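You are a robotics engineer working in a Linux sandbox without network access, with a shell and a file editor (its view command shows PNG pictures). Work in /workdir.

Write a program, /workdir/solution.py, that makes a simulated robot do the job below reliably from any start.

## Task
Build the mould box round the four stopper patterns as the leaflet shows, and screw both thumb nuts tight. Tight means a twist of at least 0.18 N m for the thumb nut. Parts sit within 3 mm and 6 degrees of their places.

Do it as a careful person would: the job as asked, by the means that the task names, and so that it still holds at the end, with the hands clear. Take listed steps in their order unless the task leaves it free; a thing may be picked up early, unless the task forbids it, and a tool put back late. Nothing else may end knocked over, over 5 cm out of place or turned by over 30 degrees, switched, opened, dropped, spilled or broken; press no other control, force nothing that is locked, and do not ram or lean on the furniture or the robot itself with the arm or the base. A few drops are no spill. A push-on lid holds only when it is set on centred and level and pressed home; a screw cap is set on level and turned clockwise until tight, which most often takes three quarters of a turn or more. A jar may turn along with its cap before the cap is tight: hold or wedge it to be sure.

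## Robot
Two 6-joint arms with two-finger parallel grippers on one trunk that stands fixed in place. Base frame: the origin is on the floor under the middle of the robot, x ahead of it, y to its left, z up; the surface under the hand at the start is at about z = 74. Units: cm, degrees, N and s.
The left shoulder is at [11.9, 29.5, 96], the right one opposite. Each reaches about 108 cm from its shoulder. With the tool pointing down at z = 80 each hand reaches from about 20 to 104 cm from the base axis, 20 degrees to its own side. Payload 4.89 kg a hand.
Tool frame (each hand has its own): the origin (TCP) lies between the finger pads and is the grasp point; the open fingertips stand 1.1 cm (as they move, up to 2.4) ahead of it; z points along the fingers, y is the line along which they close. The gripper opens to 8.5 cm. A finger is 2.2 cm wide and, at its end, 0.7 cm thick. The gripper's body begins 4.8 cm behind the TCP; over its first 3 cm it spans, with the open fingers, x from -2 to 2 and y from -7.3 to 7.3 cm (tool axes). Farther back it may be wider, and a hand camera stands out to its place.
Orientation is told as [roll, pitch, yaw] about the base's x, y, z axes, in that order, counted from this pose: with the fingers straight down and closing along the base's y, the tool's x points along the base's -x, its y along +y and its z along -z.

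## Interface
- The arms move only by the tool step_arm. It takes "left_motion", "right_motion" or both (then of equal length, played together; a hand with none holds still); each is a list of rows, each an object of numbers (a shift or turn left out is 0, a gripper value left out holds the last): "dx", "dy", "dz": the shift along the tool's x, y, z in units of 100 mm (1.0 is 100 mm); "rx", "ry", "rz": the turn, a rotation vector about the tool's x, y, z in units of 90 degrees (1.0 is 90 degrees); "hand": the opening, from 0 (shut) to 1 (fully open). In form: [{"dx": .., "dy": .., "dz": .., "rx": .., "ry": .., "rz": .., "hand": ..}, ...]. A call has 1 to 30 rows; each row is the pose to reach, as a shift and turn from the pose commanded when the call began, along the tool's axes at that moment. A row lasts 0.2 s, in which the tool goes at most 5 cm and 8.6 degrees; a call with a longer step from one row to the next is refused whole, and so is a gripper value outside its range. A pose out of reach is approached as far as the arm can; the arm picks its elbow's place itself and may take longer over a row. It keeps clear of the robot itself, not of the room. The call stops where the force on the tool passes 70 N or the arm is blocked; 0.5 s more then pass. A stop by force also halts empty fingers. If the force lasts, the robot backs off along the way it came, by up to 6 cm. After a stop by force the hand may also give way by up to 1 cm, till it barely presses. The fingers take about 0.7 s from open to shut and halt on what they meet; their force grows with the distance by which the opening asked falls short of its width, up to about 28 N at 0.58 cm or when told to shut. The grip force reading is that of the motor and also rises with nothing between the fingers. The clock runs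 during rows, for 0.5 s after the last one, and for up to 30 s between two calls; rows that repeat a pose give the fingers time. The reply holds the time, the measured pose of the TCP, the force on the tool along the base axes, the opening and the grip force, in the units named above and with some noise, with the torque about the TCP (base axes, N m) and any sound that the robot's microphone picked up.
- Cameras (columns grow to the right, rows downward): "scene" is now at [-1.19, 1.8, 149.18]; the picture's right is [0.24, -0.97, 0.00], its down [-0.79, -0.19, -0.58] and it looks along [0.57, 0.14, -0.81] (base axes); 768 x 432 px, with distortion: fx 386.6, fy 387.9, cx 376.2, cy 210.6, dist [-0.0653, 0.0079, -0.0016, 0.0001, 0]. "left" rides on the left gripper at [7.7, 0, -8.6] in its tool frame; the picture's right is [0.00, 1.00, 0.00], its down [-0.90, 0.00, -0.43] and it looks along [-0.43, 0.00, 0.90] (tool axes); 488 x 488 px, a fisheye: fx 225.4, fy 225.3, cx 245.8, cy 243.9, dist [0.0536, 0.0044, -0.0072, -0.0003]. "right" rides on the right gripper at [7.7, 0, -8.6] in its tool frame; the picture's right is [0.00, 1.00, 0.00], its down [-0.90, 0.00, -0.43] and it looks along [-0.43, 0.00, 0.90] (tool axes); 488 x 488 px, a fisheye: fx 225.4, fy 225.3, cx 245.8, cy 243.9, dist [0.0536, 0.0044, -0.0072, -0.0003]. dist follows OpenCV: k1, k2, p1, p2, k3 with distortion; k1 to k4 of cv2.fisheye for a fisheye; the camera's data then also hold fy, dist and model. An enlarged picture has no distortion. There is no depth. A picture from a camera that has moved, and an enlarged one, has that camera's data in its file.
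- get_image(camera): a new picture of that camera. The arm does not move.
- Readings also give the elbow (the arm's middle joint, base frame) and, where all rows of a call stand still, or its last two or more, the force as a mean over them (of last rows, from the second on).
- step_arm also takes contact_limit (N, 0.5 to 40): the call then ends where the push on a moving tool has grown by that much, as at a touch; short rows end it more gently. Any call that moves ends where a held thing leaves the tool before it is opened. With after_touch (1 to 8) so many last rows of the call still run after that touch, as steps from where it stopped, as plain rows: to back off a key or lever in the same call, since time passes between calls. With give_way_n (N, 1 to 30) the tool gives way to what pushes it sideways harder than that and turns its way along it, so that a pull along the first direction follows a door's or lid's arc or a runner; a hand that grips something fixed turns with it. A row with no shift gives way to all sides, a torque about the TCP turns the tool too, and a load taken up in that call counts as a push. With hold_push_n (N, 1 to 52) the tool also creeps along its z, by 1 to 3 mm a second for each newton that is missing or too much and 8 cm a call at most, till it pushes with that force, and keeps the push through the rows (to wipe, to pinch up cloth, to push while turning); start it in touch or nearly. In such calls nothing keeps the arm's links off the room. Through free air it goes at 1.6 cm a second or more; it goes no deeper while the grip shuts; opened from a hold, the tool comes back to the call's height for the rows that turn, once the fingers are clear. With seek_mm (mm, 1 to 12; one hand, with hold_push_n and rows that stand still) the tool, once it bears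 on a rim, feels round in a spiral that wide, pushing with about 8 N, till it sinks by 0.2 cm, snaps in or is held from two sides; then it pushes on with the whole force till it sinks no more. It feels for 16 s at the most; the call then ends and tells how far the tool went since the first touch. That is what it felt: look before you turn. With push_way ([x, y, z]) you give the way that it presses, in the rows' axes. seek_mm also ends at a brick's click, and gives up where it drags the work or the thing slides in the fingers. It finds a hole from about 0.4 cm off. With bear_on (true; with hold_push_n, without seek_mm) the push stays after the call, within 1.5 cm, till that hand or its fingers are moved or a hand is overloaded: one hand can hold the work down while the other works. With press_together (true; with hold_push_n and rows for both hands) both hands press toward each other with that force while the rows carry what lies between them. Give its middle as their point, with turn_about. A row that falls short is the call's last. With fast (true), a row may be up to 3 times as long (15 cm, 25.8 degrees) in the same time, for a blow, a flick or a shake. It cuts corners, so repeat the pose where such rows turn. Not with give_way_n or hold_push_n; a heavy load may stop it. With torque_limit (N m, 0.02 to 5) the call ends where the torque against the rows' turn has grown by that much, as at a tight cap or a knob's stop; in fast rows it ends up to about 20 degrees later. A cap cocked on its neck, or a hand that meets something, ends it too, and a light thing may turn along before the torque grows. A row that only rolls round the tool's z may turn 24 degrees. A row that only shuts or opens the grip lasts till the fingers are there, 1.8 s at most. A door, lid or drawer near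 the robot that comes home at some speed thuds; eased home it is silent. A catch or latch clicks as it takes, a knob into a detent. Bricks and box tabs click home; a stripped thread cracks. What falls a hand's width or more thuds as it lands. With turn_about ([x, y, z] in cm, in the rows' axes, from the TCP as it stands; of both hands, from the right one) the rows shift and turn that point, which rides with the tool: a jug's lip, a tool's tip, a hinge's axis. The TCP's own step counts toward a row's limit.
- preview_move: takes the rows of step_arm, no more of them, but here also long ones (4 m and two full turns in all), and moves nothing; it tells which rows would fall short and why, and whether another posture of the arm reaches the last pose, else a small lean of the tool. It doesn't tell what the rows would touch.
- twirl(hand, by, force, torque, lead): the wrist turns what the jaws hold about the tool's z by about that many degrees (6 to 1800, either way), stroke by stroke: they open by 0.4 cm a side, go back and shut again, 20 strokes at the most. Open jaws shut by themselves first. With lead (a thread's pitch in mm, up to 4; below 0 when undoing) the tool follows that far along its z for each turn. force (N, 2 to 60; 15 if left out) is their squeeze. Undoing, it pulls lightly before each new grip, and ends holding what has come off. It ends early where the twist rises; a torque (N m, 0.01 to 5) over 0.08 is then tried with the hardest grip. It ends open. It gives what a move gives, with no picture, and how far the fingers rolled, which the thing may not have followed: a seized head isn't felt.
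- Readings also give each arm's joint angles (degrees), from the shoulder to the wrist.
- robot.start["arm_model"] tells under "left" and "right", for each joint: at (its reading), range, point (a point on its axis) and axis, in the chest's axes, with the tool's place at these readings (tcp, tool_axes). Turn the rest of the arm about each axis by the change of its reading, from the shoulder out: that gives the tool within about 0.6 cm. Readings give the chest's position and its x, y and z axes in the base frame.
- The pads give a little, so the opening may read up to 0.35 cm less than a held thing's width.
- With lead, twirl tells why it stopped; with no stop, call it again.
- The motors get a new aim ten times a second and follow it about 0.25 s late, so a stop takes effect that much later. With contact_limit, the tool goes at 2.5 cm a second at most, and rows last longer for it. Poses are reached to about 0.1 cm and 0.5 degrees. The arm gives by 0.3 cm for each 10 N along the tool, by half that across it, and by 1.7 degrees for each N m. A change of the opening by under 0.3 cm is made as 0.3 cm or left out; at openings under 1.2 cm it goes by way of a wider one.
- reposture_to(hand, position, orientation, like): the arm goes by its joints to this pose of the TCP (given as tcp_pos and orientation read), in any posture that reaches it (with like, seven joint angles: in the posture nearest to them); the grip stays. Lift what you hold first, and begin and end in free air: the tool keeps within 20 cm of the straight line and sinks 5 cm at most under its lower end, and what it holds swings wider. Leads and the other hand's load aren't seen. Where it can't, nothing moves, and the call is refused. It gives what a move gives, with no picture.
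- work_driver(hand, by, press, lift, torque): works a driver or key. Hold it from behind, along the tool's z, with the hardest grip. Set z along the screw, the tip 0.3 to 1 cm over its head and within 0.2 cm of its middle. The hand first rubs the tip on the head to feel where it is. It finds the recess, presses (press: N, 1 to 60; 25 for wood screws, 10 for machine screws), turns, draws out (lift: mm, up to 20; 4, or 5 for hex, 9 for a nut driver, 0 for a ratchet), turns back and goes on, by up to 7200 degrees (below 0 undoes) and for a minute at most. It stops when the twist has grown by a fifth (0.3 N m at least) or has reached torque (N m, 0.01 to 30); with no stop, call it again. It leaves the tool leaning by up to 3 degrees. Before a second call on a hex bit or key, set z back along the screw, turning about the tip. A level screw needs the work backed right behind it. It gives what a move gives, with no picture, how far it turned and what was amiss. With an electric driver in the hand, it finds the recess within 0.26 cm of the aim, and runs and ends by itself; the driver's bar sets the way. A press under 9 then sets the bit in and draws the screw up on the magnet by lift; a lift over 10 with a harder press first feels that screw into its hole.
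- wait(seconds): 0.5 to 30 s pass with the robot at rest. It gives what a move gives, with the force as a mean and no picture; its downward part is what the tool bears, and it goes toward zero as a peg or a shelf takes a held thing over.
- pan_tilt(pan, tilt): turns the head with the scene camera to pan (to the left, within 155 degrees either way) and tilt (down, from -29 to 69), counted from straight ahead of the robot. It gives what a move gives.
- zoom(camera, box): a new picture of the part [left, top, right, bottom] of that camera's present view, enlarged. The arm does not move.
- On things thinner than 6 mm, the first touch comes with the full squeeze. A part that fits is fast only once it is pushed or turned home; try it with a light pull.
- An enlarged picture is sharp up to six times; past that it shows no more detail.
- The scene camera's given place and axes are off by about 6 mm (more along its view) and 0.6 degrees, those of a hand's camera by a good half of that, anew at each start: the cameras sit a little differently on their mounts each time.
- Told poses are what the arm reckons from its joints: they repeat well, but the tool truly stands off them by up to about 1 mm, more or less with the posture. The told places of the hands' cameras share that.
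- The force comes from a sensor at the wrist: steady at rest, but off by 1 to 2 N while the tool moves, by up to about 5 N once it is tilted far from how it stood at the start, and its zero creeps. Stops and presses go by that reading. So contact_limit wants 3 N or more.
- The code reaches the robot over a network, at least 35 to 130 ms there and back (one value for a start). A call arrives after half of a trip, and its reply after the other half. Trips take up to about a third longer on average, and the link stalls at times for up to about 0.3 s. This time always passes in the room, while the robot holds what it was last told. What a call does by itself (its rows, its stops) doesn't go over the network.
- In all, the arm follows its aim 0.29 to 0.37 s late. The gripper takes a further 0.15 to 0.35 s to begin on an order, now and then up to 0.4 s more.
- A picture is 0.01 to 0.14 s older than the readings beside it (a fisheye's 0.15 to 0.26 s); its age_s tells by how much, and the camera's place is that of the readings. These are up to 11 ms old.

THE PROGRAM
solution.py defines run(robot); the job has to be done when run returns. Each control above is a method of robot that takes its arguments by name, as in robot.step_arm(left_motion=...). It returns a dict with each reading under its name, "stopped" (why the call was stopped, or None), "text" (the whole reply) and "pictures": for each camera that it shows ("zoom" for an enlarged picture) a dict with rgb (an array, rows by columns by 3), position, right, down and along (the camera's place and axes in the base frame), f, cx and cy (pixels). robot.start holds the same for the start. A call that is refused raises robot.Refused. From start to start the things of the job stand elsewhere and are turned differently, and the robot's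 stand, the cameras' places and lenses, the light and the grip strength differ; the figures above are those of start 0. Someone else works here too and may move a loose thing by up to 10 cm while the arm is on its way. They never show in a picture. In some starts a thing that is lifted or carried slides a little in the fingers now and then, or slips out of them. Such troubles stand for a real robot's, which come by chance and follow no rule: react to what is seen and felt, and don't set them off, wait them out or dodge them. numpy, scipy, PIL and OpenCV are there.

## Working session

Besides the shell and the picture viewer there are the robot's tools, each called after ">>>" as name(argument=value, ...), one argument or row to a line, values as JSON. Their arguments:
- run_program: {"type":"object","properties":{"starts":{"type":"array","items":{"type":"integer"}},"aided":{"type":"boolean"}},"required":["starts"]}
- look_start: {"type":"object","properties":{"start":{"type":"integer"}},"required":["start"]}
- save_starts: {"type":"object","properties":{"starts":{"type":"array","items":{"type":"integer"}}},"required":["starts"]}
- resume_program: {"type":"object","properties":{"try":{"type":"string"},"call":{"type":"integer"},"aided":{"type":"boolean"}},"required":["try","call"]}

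Start 0 reads:
time: 0.0
left_tcp_pos: [59.59, 52.32, 103.42]
left_orientation: [0.0, 0.0, 0.0]
left_ft_force: [0.0, 0.0, 0.0]
left_moment: [0.0, 0.0, 0.0]
left_gripper_width: 8.53
left_gripper_force: 0.0
left_joint angles: [-25.1, 7.0, 0.0, 98.7, 105.6, 90.0, -25.1]
left_elbow: [11.01, 43.6, 138.2]
right_tcp_pos: [55.47, -7.76, 107.75]
right_orientation: [0.0, 0.0, 0.1]
right_ft_force: [0.0, 0.0, 0.0]
right_moment: [0.0, 0.0, 0.0]
right_gripper_width: 8.53
right_gripper_force: 0.2
right_joint angles: [21.8, 13.4, 0.0, 84.5, 97.9, 90.0, 21.7]
right_elbow: [14.89, -37.71, 137.41]
chest position: [-0.0, -0.01, 96.0]
chest axes: [[1.0, 0.0, 0.0], [0.0, 1.0, 0.0], [0.0, 0.0, 1.0]]
head pan, tilt: [13.7, 54.2]
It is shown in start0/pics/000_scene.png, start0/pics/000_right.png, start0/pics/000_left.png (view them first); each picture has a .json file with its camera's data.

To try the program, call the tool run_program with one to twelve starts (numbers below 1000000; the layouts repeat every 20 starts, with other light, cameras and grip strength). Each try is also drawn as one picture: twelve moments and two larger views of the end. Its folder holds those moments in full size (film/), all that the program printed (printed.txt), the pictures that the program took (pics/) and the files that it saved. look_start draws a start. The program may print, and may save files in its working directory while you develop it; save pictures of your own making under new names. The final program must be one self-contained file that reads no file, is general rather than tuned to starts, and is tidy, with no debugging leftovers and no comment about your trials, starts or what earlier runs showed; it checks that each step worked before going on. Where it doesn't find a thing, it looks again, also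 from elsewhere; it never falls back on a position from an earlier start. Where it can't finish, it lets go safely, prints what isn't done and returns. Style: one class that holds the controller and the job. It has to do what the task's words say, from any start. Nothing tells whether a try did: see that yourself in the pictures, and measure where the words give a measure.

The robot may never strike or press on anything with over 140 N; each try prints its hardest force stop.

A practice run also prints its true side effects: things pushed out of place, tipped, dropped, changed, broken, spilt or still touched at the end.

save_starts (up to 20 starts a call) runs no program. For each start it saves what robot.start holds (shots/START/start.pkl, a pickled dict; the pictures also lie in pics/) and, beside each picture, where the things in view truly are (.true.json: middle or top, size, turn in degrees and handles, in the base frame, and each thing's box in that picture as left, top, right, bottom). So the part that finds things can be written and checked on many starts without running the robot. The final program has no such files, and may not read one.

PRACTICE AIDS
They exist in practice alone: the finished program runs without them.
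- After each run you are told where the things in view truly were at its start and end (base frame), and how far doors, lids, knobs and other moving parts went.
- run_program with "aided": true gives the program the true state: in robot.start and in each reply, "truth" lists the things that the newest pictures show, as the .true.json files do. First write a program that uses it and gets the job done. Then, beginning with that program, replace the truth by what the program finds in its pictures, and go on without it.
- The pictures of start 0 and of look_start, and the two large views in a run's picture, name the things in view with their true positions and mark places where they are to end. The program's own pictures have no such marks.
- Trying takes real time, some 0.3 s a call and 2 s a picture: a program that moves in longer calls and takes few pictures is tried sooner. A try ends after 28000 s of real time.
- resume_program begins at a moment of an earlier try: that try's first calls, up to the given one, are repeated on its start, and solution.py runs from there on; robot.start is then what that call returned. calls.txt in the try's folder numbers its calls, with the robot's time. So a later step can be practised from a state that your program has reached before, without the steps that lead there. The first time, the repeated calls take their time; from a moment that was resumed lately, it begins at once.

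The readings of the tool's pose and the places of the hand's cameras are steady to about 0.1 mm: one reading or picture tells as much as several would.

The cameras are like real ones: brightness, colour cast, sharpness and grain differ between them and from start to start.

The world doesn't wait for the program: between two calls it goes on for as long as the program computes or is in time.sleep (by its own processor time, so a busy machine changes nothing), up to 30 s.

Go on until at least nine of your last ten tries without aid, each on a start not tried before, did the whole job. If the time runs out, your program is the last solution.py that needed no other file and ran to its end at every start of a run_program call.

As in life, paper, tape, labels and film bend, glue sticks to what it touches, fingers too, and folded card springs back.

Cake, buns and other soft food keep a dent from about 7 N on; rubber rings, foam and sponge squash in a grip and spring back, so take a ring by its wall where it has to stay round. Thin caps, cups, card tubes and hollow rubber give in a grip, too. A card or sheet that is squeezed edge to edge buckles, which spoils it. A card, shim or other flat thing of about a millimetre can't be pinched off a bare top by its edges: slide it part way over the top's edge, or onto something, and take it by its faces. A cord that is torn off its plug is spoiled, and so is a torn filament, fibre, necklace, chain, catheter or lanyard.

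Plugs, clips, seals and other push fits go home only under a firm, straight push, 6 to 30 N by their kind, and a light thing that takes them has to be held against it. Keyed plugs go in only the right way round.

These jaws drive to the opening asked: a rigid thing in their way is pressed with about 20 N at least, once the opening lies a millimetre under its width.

```bash
cd /workdir; ls -laR . | head -100; nproc; python3 --version
```

```text
.:
total 16
drwxr-xr-x  4 agent agent 4096 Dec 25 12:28 .
drwxr-xr-x 22 root  root  4096 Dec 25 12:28 ..
drwxr-xr-x  2 agent agent 4096 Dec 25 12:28 pics
drwxr-xr-x  3 agent agent 4096 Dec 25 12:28 start0

./pics:
total 8
drwxr-xr-x 2 agent agent 4096 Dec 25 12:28 .
drwxr-xr-x 4 agent agent 4096 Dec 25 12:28 ..

./start0:
total 12
drwxr-xr-x 3 agent agent 4096 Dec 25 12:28 .
drwxr-xr-x 4 agent agent 4096 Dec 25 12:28 ..
drwxr-xr-x 2 agent agent 4096 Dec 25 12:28 pics

./start0/pics:
total 1144
drwxr-xr-x 2 agent agent   4096 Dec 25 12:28 .
drwxr-xr-x 3 agent agent   4096 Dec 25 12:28 ..
-rw-r--r-- 1 agent agent    270 Jan  1  1970 000_left.json
-rw-r--r-- 1 agent agent 354801 Jan  1  1970 000_left.png
-rw-r--r-- 1 agent agent    270 Jan  1  1970 000_right.json
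-rw-r--r-- 1 agent agent 360536 Jan  1  1970 000_right.png
-rw-r--r-- 1 agent agent    272 Jan  1  1970 000_scene.json
-rw-r--r-- 1 agent agent 427657 Jan  1  1970 000_scene.png
2
Python 3.13.15
```

View /workdir/start0/pics/000_scene.png

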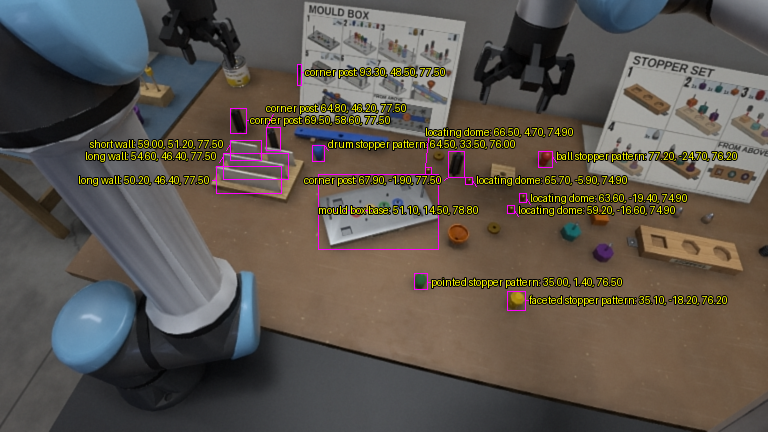

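View /workdir/start0/pics/000_right.png

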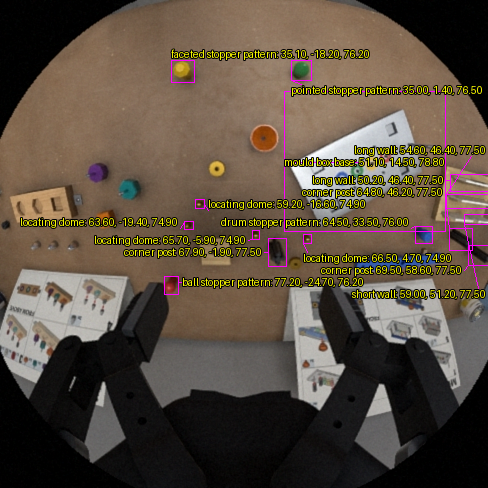

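View /workdir/start0/pics/000_left.png

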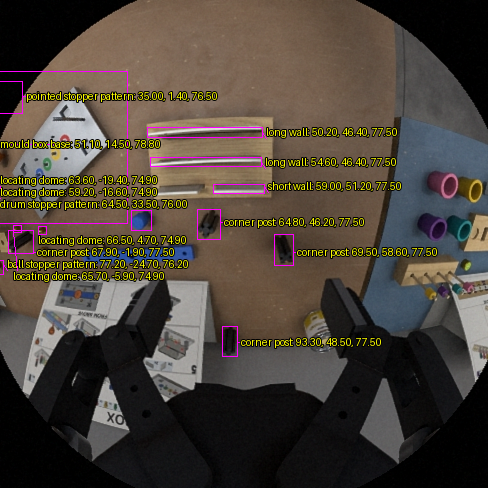

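>>> save_starts(
  starts=[0,1,2,3,4,5,6,7,8,9,10,11,12,13,14,15,16,17,18,19],
)

```text
shots/0: start.pkl, pics/000_scene.true.json, pics/000_right.true.json, pics/000_left.true.json
shots/1: start.pkl, pics/000_scene.true.json, pics/000_right.true.json, pics/000_left.true.json
shots/2: start.pkl, pics/000_scene.true.json, pics/000_right.true.json, pics/000_left.true.json
shots/3: start.pkl, pics/000_scene.true.json, pics/000_right.true.json, pics/000_left.true.json
shots/4: start.pkl, pics/000_scene.true.json, pics/000_right.true.json, pics/000_left.true.json
shots/5: start.pkl, pics/000_scene.true.json, pics/000_right.true.json, pics/000_left.true.json
shots/6: start.pkl, pics/000_scene.true.json, pics/000_right.true.json, pics/000_left.true.json
shots/7: start.pkl, pics/000_scene.true.json, pics/000_right.true.json, pics/000_left.true.json
shots/8: start.pkl, pics/000_scene.true.json, pics/000_right.true.json, pics/000_left.true.json
shots/9: start.pkl, pics/000_scene.true.json, pics/000_right.true.json, pics/000_left.true.json
shots/10: start.pkl, pics/000_scene.true.json, pics/000_right.true.json, pics/000_left.true.json
shots/11: start.pkl, pics/000_scene.true.json, pics/000_right.true.json, pics/000_left.true.json
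shots/12: start.pkl, pics/000_scene.true.json, pics/000_right.true.json, pics/000_left.true.json
shots/13: start.pkl, pics/000_scene.true.json, pics/000_right.true.json, pics/000_left.true.json
shots/14: start.pkl, pics/000_scene.true.json, pics/000_right.true.json, pics/000_left.true.json
shots/15: start.pkl, pics/000_scene.true.json, pics/000_right.true.json, pics/000_left.true.json
shots/16: start.pkl, pics/000_scene.true.json, pics/000_right.true.json, pics/000_left.true.json
shots/17: start.pkl, pics/000_scene.true.json, pics/000_right.true.json, pics/000_left.true.json
shots/18: start.pkl, pics/000_scene.true.json, pics/000_right.true.json, pics/000_left.true.json
shots/19: start.pkl, pics/000_scene.true.json, pics/000_right.true.json, pics/000_left.true.json
```

```bash
cd /workdir; cat start0/pics/*.json; ls -R shots | head -30; cat shots/0/pics/000_scene.true.json
```

```text
{"position": [51.87, 52.42, 111.99], "right": [-0.0003, 1.0, 0.0001], "down": [0.9022, 0.0002, 0.4312], "along": [0.4312, 0.0003, -0.9022], "f": 225.4, "cx": 245.8, "cy": 243.9, "fy": 225.3, "dist": [0.0536, 0.0044, -0.0072, -0.0003], "model": "fisheye", "age_s": 0.222}{"position": [47.76, -7.75, 116.34], "right": [-0.0028, 1.0, 0.0003], "down": [0.9022, 0.0024, 0.4312], "along": [0.4312, 0.0014, -0.9022], "f": 225.4, "cx": 245.8, "cy": 243.9, "fy": 225.3, "dist": [0.0536, 0.0044, -0.0072, -0.0003], "model": "fisheye", "age_s": 0.234}{"position": [-1.19, 1.8, 149.18], "right": [0.2365, -0.9716, 0.0], "down": [-0.7884, -0.1919, -0.5845], "along": [0.5679, 0.1382, -0.8114], "f": 386.6, "cx": 376.2, "cy": 210.6, "fy": 387.9, "dist": [-0.0653, 0.0079, -0.0016, 0.0001, 0], "model": "radial", "age_s": 0.03}shots:
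0
1
10
11
12
13
14
15
16
17
18
19
2
3
4
5
6
7
8
9

shots/0:
pics
start.pkl

shots/0/pics:
000_left.json
000_left.png
000_left.true.json
{"time_s": 0.0, "things": [{"name": "mould box base", "centre": [51.1, 14.5, 78.8], "size": [25.6, 13.6, 9.7], "yaw": -59.0, "tilt": 0, "foot_top_z": [74.0, 83.7], "box": [318, 174, 438, 249]}, {"name": "ball stopper pattern", "centre": [77.2, -24.7, 76.2], "size": [2.8, 2.6, 4.5], "yaw": 127.0, "tilt": 0, "foot_top_z": [74.0, 78.5], "box": [538, 151, 552, 167]}, {"name": "faceted stopper pattern", "centre": [35.1, -18.2, 76.2], "size": [2.8, 2.8, 4.5], "yaw": -7.0, "tilt": 0, "foot_top_z": [74.0, 78.5], "box": [507, 291, 525, 310]}, {"name": "pointed stopper pattern", "centre": [35.0, 1.4, 76.5], "size": [2.7, 2.6, 5.0], "yaw": 45.0, "tilt": 0, "foot_top_z": [74.0, 79.0], "box": [414, 273, 427, 289]}, {"name": "drum stopper pattern", "centre": [64.5, 33.5, 76.0], "size": [2.7, 2.6, 4.0], "yaw": -28.0, "tilt": 0, "foot_top_z": [74.0, 77.9], "box": [312, 145, 324, 161]}, {"name": "locating dome", "centre": [59.2, -16.6, 74.9], "size": [1.4, 1.4, 1.8], "yaw": -88.0, "tilt": 0, "foot_top_z": [74.0, 75.8], "box": [507, 205, 514, 213]}, {"name": "locating dome", "centre": [66.5, 4.7, 74.9], "size": [1.4, 1.4, 1.8], "yaw": 164.0, "tilt": 0, "foot_top_z": [74.0, 75.8], "box": [425, 167, 431, 174]}, {"name": "locating dome", "centre": [65.7, -5.9, 74.9], "size": [1.4, 1.4, 1.8], "yaw": 92.0, "tilt": 0, "foot_top_z": [74.0, 75.8], "box": [465, 177, 472, 184]}, {"name": "locating dome", "centre": [63.6, -19.4, 74.9], "size": [1.4, 1.4, 1.8], "yaw": -20.0, "tilt": 0, "foot_top_z": [74.0, 75.8], "box": [519, 193, 526, 202]}, {"name": "corner post", "centre": [69.5, 58.6, 77.5], "size": [2.0, 2.0, 7.0], "yaw": 11.0, "tilt": 0, "foot_top_z": [74.0, 80.9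], "box": [230, 108, 246, 133]}, {"name": "corner post", "centre": [93.3, 48.5, 77.5], "size": [2.0, 2.0, 7.0], "yaw": 37.0, "tilt": 0, "foot_top_z": [74.0, 80.9], "box": [297, 64, 301, 85]}, {"name": "corner post", "centre": [67.9, -1.9, 77.5], "size": [2.0, 2.0, 7.0], "yaw": -134.0, "tilt": 0, "foot_top_z": [74.0, 80.9], "box": [448, 151, 464, 177]}, {"name": "corner post", "centre": [64.8, 46.2, 77.5], "size": [2.0, 2.0, 7.0], "yaw": 126.0, "tilt": 0, "foot_top_z": [74.0, 80.9], "box": [266, 127, 280, 150]}, {"name": "long wall", "centre": [50.2, 46.4, 77.5], "size": [15.9, 0.4, 6.0], "yaw": -90.0, "tilt": 0, "foot_top_z": [74.5, 80.5], "box": [216, 166, 281, 193]}, {"name": "long wall", "centre": [54.6, 46.4, 77.5], "size": [15.9, 0.4, 6.0], "yaw": -90.0, "tilt": 0, "foot_top_z": [74.5, 80.5], "box": [223, 153, 288, 179]}, {"name": "short wall", "centre": [59.0, 51.2, 77.5], "size": [7.3, 0.4, 6.0], "yaw": -90.0, "tilt": 0, "foot_top_z": [74.5, 80.5], "box": [230, 140, 261, 160]}]}
```

```bash
cd /workdir; cat > solution.py <<'EOF'
import numpy as np
def run(robot):
    print(robot.start.keys())
    print(robot.start['text'])
    print(robot.start['arm_model'])
    for t in robot.start.get('truth', []): print(t)
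    r = robot.zoom(camera='scene', box=[290,0,480,150])
    print(r['text'])
    print({k:v for k,v in r['pictures']['zoom'].items() if k!='rgb'}, r['pictures']['zoom']['rgb'].shape)
    robot.zoom(camera='scene', box=[295,0,385,70])
    robot.zoom(camera='scene', box=[380,5,470,80])
    robot.zoom(camera='scene', box=[295,55,385,135])
    robot.zoom(camera='scene', box=[370,65,465,145])
    robot.zoom(camera='scene', box=[310,160,450,260])
    robot.zoom(camera='scene', box=[200,100,340,210])
    robot.zoom(camera='scene', box=[410,135,560,250])
    robot.zoom(camera='right', box=[280,100,450,240])
    robot.zoom(camera='left', box=[130,100,300,270])
EOF
python3 - <<'EOF'
import pickle
s=pickle.load(open('shots/0/start.pkl','rb'))
print(s.keys())
for k,v in s.items():
    if k!='pictures': print(k,v)
print(s['pictures']['left'].keys())
EOF
```

```text
dict_keys(['stopped', 'text', 'time', 'left_tcp_pos', 'left_orientation', 'left_ft_force', 'left_moment', 'left_gripper_width', 'left_gripper_force', 'left_joint angles', 'left_elbow', 'right_tcp_pos', 'right_orientation', 'right_ft_force', 'right_moment', 'right_gripper_width', 'right_gripper_force', 'right_joint angles', 'right_elbow', 'chest position', 'chest axes', 'head pan, tilt', 'pictures', 'arm_model'])
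stopped None
text time: 0.0
left_tcp_pos: [59.59, 52.32, 103.42]
left_orientation: [0.0, 0.0, 0.0]
left_ft_force: [0.0, 0.0, 0.0]
left_moment: [0.0, 0.0, 0.0]
left_gripper_width: 8.53
left_gripper_force: 0.0
left_joint angles: [-25.1, 7.0, 0.0, 98.7, 105.6, 90.0, -25.1]
left_elbow: [11.01, 43.6, 138.2]
right_tcp_pos: [55.47, -7.76, 107.75]
right_orientation: [0.0, 0.0, 0.1]
right_ft_force: [0.0, 0.0, 0.0]
right_moment: [0.0, 0.0, 0.0]
right_gripper_width: 8.53
right_gripper_force: 0.2
right_joint angles: [21.8, 13.4, 0.0, 84.5, 97.9, 90.0, 21.7]
right_elbow: [14.89, -37.71, 137.41]
chest position: [-0.0, -0.01, 96.0]
chest axes: [[1.0, 0.0, 0.0], [0.0, 1.0, 0.0], [0.0, 0.0, 1.0]]
head pan, tilt: [13.7, 54.2]
time 0.0
left_tcp_pos [59.59, 52.32, 103.42]
left_orientation [0.0, 0.0, 0.0]
left_ft_force [0.0, 0.0, 0.0]
left_moment [0.0, 0.0, 0.0]
left_gripper_width 8.53
left_gripper_force 0.0
left_joint angles [-25.1, 7.0, 0.0, 98.7, 105.6, 90.0, -25.1]
left_elbow [11.01, 43.6, 138.2]
right_tcp_pos [55.47, -7.76, 107.75]
right_orientation [0.0, 0.0, 0.1]
right_ft_force [0.0, 0.0, 0.0]
right_moment [0.0, 0.0, 0.0]
right_gripper_width 8.53
right_gripper_force 0.2
right_joint angles [21.8, 13.4, 0.0, 84.5, 97.9, 90.0, 21.7]
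right_elbow [14.89, -37.71, 137.41]
chest position [-0.0, -0.01, 96.0]
chest axes [[1.0, 0.0, 0.0], [0.0, 1.0, 0.0], [0.0, 0.0, 1.0]]
head pan, tilt [13.7, 54.2]
arm_model {'left': {'at': [-25.12, 6.97, 0.0, 98.66, 105.63, 89.99, -25.13], 'range': [[-170.0, 170.0], [-95.0, 112.0], [0.0, 0.0], [2.0, 164.0], [-66.0, 273.0], [-170.0, 170.0], [-175.0, 175.0]], 'point': [[6.0, 42.0, 0.0], [11.86, 29.51, 0.0], [11.86, 29.51, 0.0], [10.97, 43.56, 42.19], [45.15, 59.58, 31.62], [50.54, 48.08, 31.62], [59.59, 52.33, 21.62]], 'axis': [[0.0, 0.0, -1.0], [-0.4245, 0.9054, 0.0], [0.0, 0.0, 0.0], [-0.4245, 0.9054, 0.0], [0.4245, -0.9054, 0.0], [0.9054, 0.4245, -0.0001], [0.0, 0.0002, 1.0]], 'slides': [False, False, False, False, False, False, False], 'tcp': [59.59, 52.33, 7.42], 'tool_axes': [[-1.0, 0.0002, 0.0], [0.0002, 1.0, -0.0002], [0.0, -0.0002, -1.0]]}, 'right': {'at': [21.83, 13.36, 0.0, 84.53, 97.89, 90.01, 21.7], 'range': [[-170.0, 170.0], [-95.0, 112.0], [0.0, 0.0], [2.0, 164.0], [-66.0, 273.0], [-170.0, 170.0], [-175.0, 175.0]], 'point': [[6.0, -42.0, 0.0], [0.87, -29.19, 0.0], [0.87, -29.19, 0.0], [14.86, -37.7, 41.35], [50.9, -23.26, 35.97], [46.18, -11.47, 35.97], [55.46, -7.76, 25.97]], 'axis': [[0.0, 0.0, 1.0], [-0.3718, 0.9283, 0.0], [0.0, 0.0, 0.0], [-0.3718, 0.9283, 0.0], [0.3718, -0.9283, 0.0], [-0.9283, -0.3718, -0.0001], [0.0002, -0.0001, -1.0]], 'slides': [False, False, False, False, False, False, False], 'tcp': [55.47, -7.76, 11.77], 'tool_axes': [[-1.0, -0.0023, -0.0002], [-0.0023, 1.0, -0.0001], [0.0002, -0.0001, -1.0]]}}
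dict_keys(['position', 'right', 'down', 'along', 'f', 'cx', 'cy', 'fy', 'dist', 'model', 'age_s', 'rgb'])
```

>>> run_program(
  starts=[0],
  aided=true,
)

```text
start 0: the program ran to its end; ended at 1 s after 10 calls; force stops 0; side effects: none; picture: runs/002_start0/film.png
truly, at the start (base frame, cm): mould box base middle [51.1, 14.5, 78.8], turned -59.0 degrees; ball stopper pattern middle [77.2, -24.7, 76.2], turned 127.0 degrees; faceted stopper pattern middle [35.1, -18.2, 76.2], turned -7.0 degrees; pointed stopper pattern middle [35.0, 1.4, 76.5], turned 45.0 degrees; drum stopper pattern middle [64.5, 33.5, 76.0], turned -28.0 degrees; locating dome middle [59.2, -16.6, 74.9], turned -88.0 degrees; locating dome middle [66.5, 4.7, 74.9], turned 164.0 degrees; locating dome middle [65.7, -5.9, 74.9], turned 92.0 degrees; locating dome middle [63.6, -19.4, 74.9], turned -20.0 degrees; corner post middle [69.5, 58.6, 77.5], turned 11.0 degrees; corner post middle [93.3, 48.5, 77.5], turned 37.0 degrees; corner post middle [67.9, -1.9, 77.5], turned -134.0 degrees; corner post middle [64.8, 46.2, 77.5], turned 126.0 degrees; long wall middle [50.2, 46.4, 77.5], turned -90.0 degrees; long wall middle [54.6, 46.4, 77.5], turned -90.0 degrees; short wall middle [59.0, 51.2, 77.5], turned -90.0 degrees
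truly, at the end (base frame, cm): mould box base middle [51.1, 14.5, 78.8], turned -59.0 degrees; ball stopper pattern middle [77.2, -24.7, 76.2], turned 127.0 degrees; faceted stopper pattern middle [35.1, -18.2, 76.2], turned -7.0 degrees; pointed stopper pattern middle [35.0, 1.4, 76.5], turned 45.0 degrees; drum stopper pattern middle [64.5, 33.5, 76.0], turned -28.0 degrees; locating dome middle [59.2, -16.6, 74.9], turned -88.0 degrees; locating dome middle [66.5, 4.7, 74.9], turned 164.0 degrees; locating dome middle [65.7, -5.9, 74.9], turned 92.0 degrees; locating dome middle [63.6, -19.4, 74.9], turned -20.0 degrees; corner post middle [69.5, 58.6, 77.5], turned 11.0 degrees; corner post middle [93.3, 48.5, 77.5], turned 37.0 degrees; corner post middle [67.9, -1.9, 77.5], turned -134.0 degrees; corner post middle [64.8, 46.2, 77.5], turned 126.0 degrees; long wall middle [50.2, 46.4, 77.5], turned -90.0 degrees; long wall middle [54.6, 46.4, 77.5], turned -90.0 degrees; short wall middle [59.0, 51.2, 77.5], turned -90.0 degrees
 1.0, -0.0001], [0.0002, -0.0001, -1.0]]}}
{'name': 'mould box base', 'centre': [51.1, 14.5, 78.8], 'size': [25.6, 13.6, 9.7], 'yaw': -59.0, 'tilt': 0, 'foot_top_z': [74.0, 83.7]}
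{'name': 'ball stopper pattern', 'centre': [77.2, -24.7, 76.2], 'size': [2.8, 2.6, 4.5], 'yaw': 127.0, 'tilt': 0, 'foot_top_z': [74.0, 78.5]}
{'name': 'faceted stopper pattern', 'centre': [35.1, -18.2, 76.2], 'size': [2.8, 2.8, 4.5], 'yaw': -7.0, 'tilt': 0, 'foot_top_z': [74.0, 78.5]}
{'name': 'pointed stopper pattern', 'centre': [35.0, 1.4, 76.5], 'size': [2.7, 2.6, 5.0], 'yaw': 45.0, 'tilt': 0, 'foot_top_z': [74.0, 79.0]}
{'name': 'drum stopper pattern', 'centre': [64.5, 33.5, 76.0], 'size': [2.7, 2.6, 4.0], 'yaw': -28.0, 'tilt': 0, 'foot_top_z': [74.0, 77.9]}
{'name': 'locating dome', 'centre': [59.2, -16.6, 74.9], 'size': [1.4, 1.4, 1.8], 'yaw': -88.0, 'tilt': 0, 'foot_top_z': [74.0, 75.8]}
{'name': 'locating dome', 'centre': [66.5, 4.7, 74.9], 'size': [1.4, 1.4, 1.8], 'yaw': 164.0, 'tilt': 0, 'foot_top_z': [74.0, 75.8]}
{'name': 'locating dome', 'centre': [65.7, -5.9, 74.9], 'size': [1.4, 1.4, 1.8], 'yaw': 92.0, 'tilt': 0, 'foot_top_z': [74.0, 75.8]}
{'name': 'locating dome', 'centre': [63.6, -19.4, 74.9], 'size': [1.4, 1.4, 1.8], 'yaw': -20.0, 'tilt': 0, 'foot_top_z': [74.0, 75.8]}
{'name': 'corner post', 'centre': [69.5, 58.6, 77.5], 'size': [2.0, 2.0, 7.0], 'yaw': 11.0, 'tilt': 0, 'foot_top_z': [74.0, 80.9]}
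{'name': 'corner post', 'centre': [93.3, 48.5, 77.5], 'size': [2.0, 2.0, 7.0], 'yaw': 37.0, 'tilt': 0, 'foot_top_z': [74.0, 80.9]}
{'name': 'corner post', 'centre': [67.9, -1.9, 77.5], 'size': [2.0, 2.0, 7.0], 'yaw': -134.0, 'tilt': 0, 'foot_top_z': [74.0, 80.9]}
{'name': 'corner post', 'centre': [64.8, 46.2, 77.5], 'size': [2.0, 2.0, 7.0], 'yaw': 126.0, 'tilt': 0, 'foot_top_z': [74.0, 80.9]}
{'name': 'long wall', 'centre': [50.2, 46.4, 77.5], 'size': [15.9, 0.4, 6.0], 'yaw': -90.0, 'tilt': 0, 'foot_top_z': [74.5, 80.5]}
{'name': 'long wall', 'centre': [54.6, 46.4, 77.5], 'size': [15.9, 0.4, 6.0], 'yaw': -90.0, 'tilt': 0, 'foot_top_z': [74.5, 80.5]}
{'name': 'short wall', 'centre': [59.0, 51.2, 77.5], 'size': [7.3, 0.4, 6.0], 'yaw': -90.0, 'tilt': 0, 'foot_top_z': [74.5, 80.5]}
2.83 times; it has an f, cx and cy of its own
{'position': array([ -1.19,   1.8 , 149.18]), 'right': array([ 0.2365, -0.9716,  0.    ]), 'down': array([-0.7884, -0.1919, -0.5845]), 'along': array([ 0.5679,  0.1382, -0.8114]), 'f': 1093.7, 'cx': 358.4, 'cy': 606.2, 'age_s': 0.047} (435, 768, 3)
```

```bash
cd /workdir; ls -R runs | head -60; cat runs/002_start0/calls.txt
```

```text
runs:
002_start0

runs/002_start0:
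calls.txt
film
film.png
pics
printed.txt
solution.py

runs/002_start0/film:
00_0s.png
01_0s.png
02_0s.png
03_0s.png
04_0s.png
05_0s.png
06_1s.png
07_1s.png
08_1s.png
09_1s.png
10_1s.png
11_1s.png

runs/002_start0/pics:
000_left.json
000_left.png
000_right.json
000_right.png
000_scene.json
000_scene.png
001_zoom.json
001_zoom.png
002_zoom.json
002_zoom.png
003_zoom.json
003_zoom.png
004_zoom.json
004_zoom.png
005_zoom.json
005_zoom.png
006_zoom.json
006_zoom.png
007_zoom.json
007_zoom.png
008_zoom.json
008_zoom.png
009_zoom.json
009_zoom.png
010_zoom.json
010_zoom.png
1 0.1 s zoom
2 0.1 s zoom
3 0.2 s zoom
4 0.2 s zoom
5 0.3 s zoom
6 0.3 s zoom
7 0.4 s zoom
8 0.5 s zoom
9 0.5 s zoom
10 0.6 s zoom
```

View /workdir/runs/002_start0/pics/001_zoom.png

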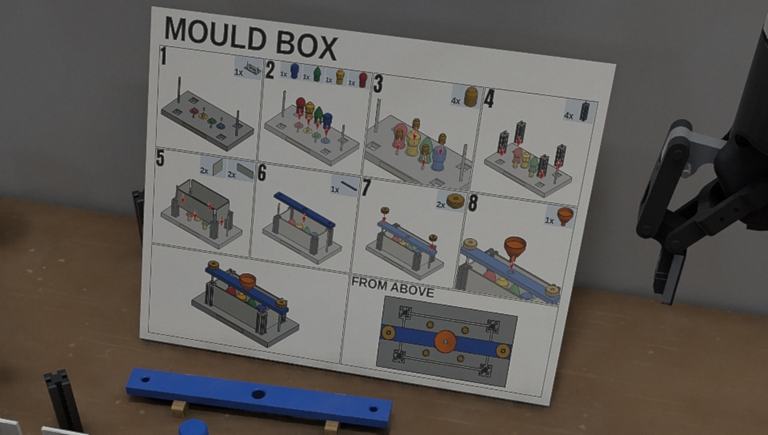

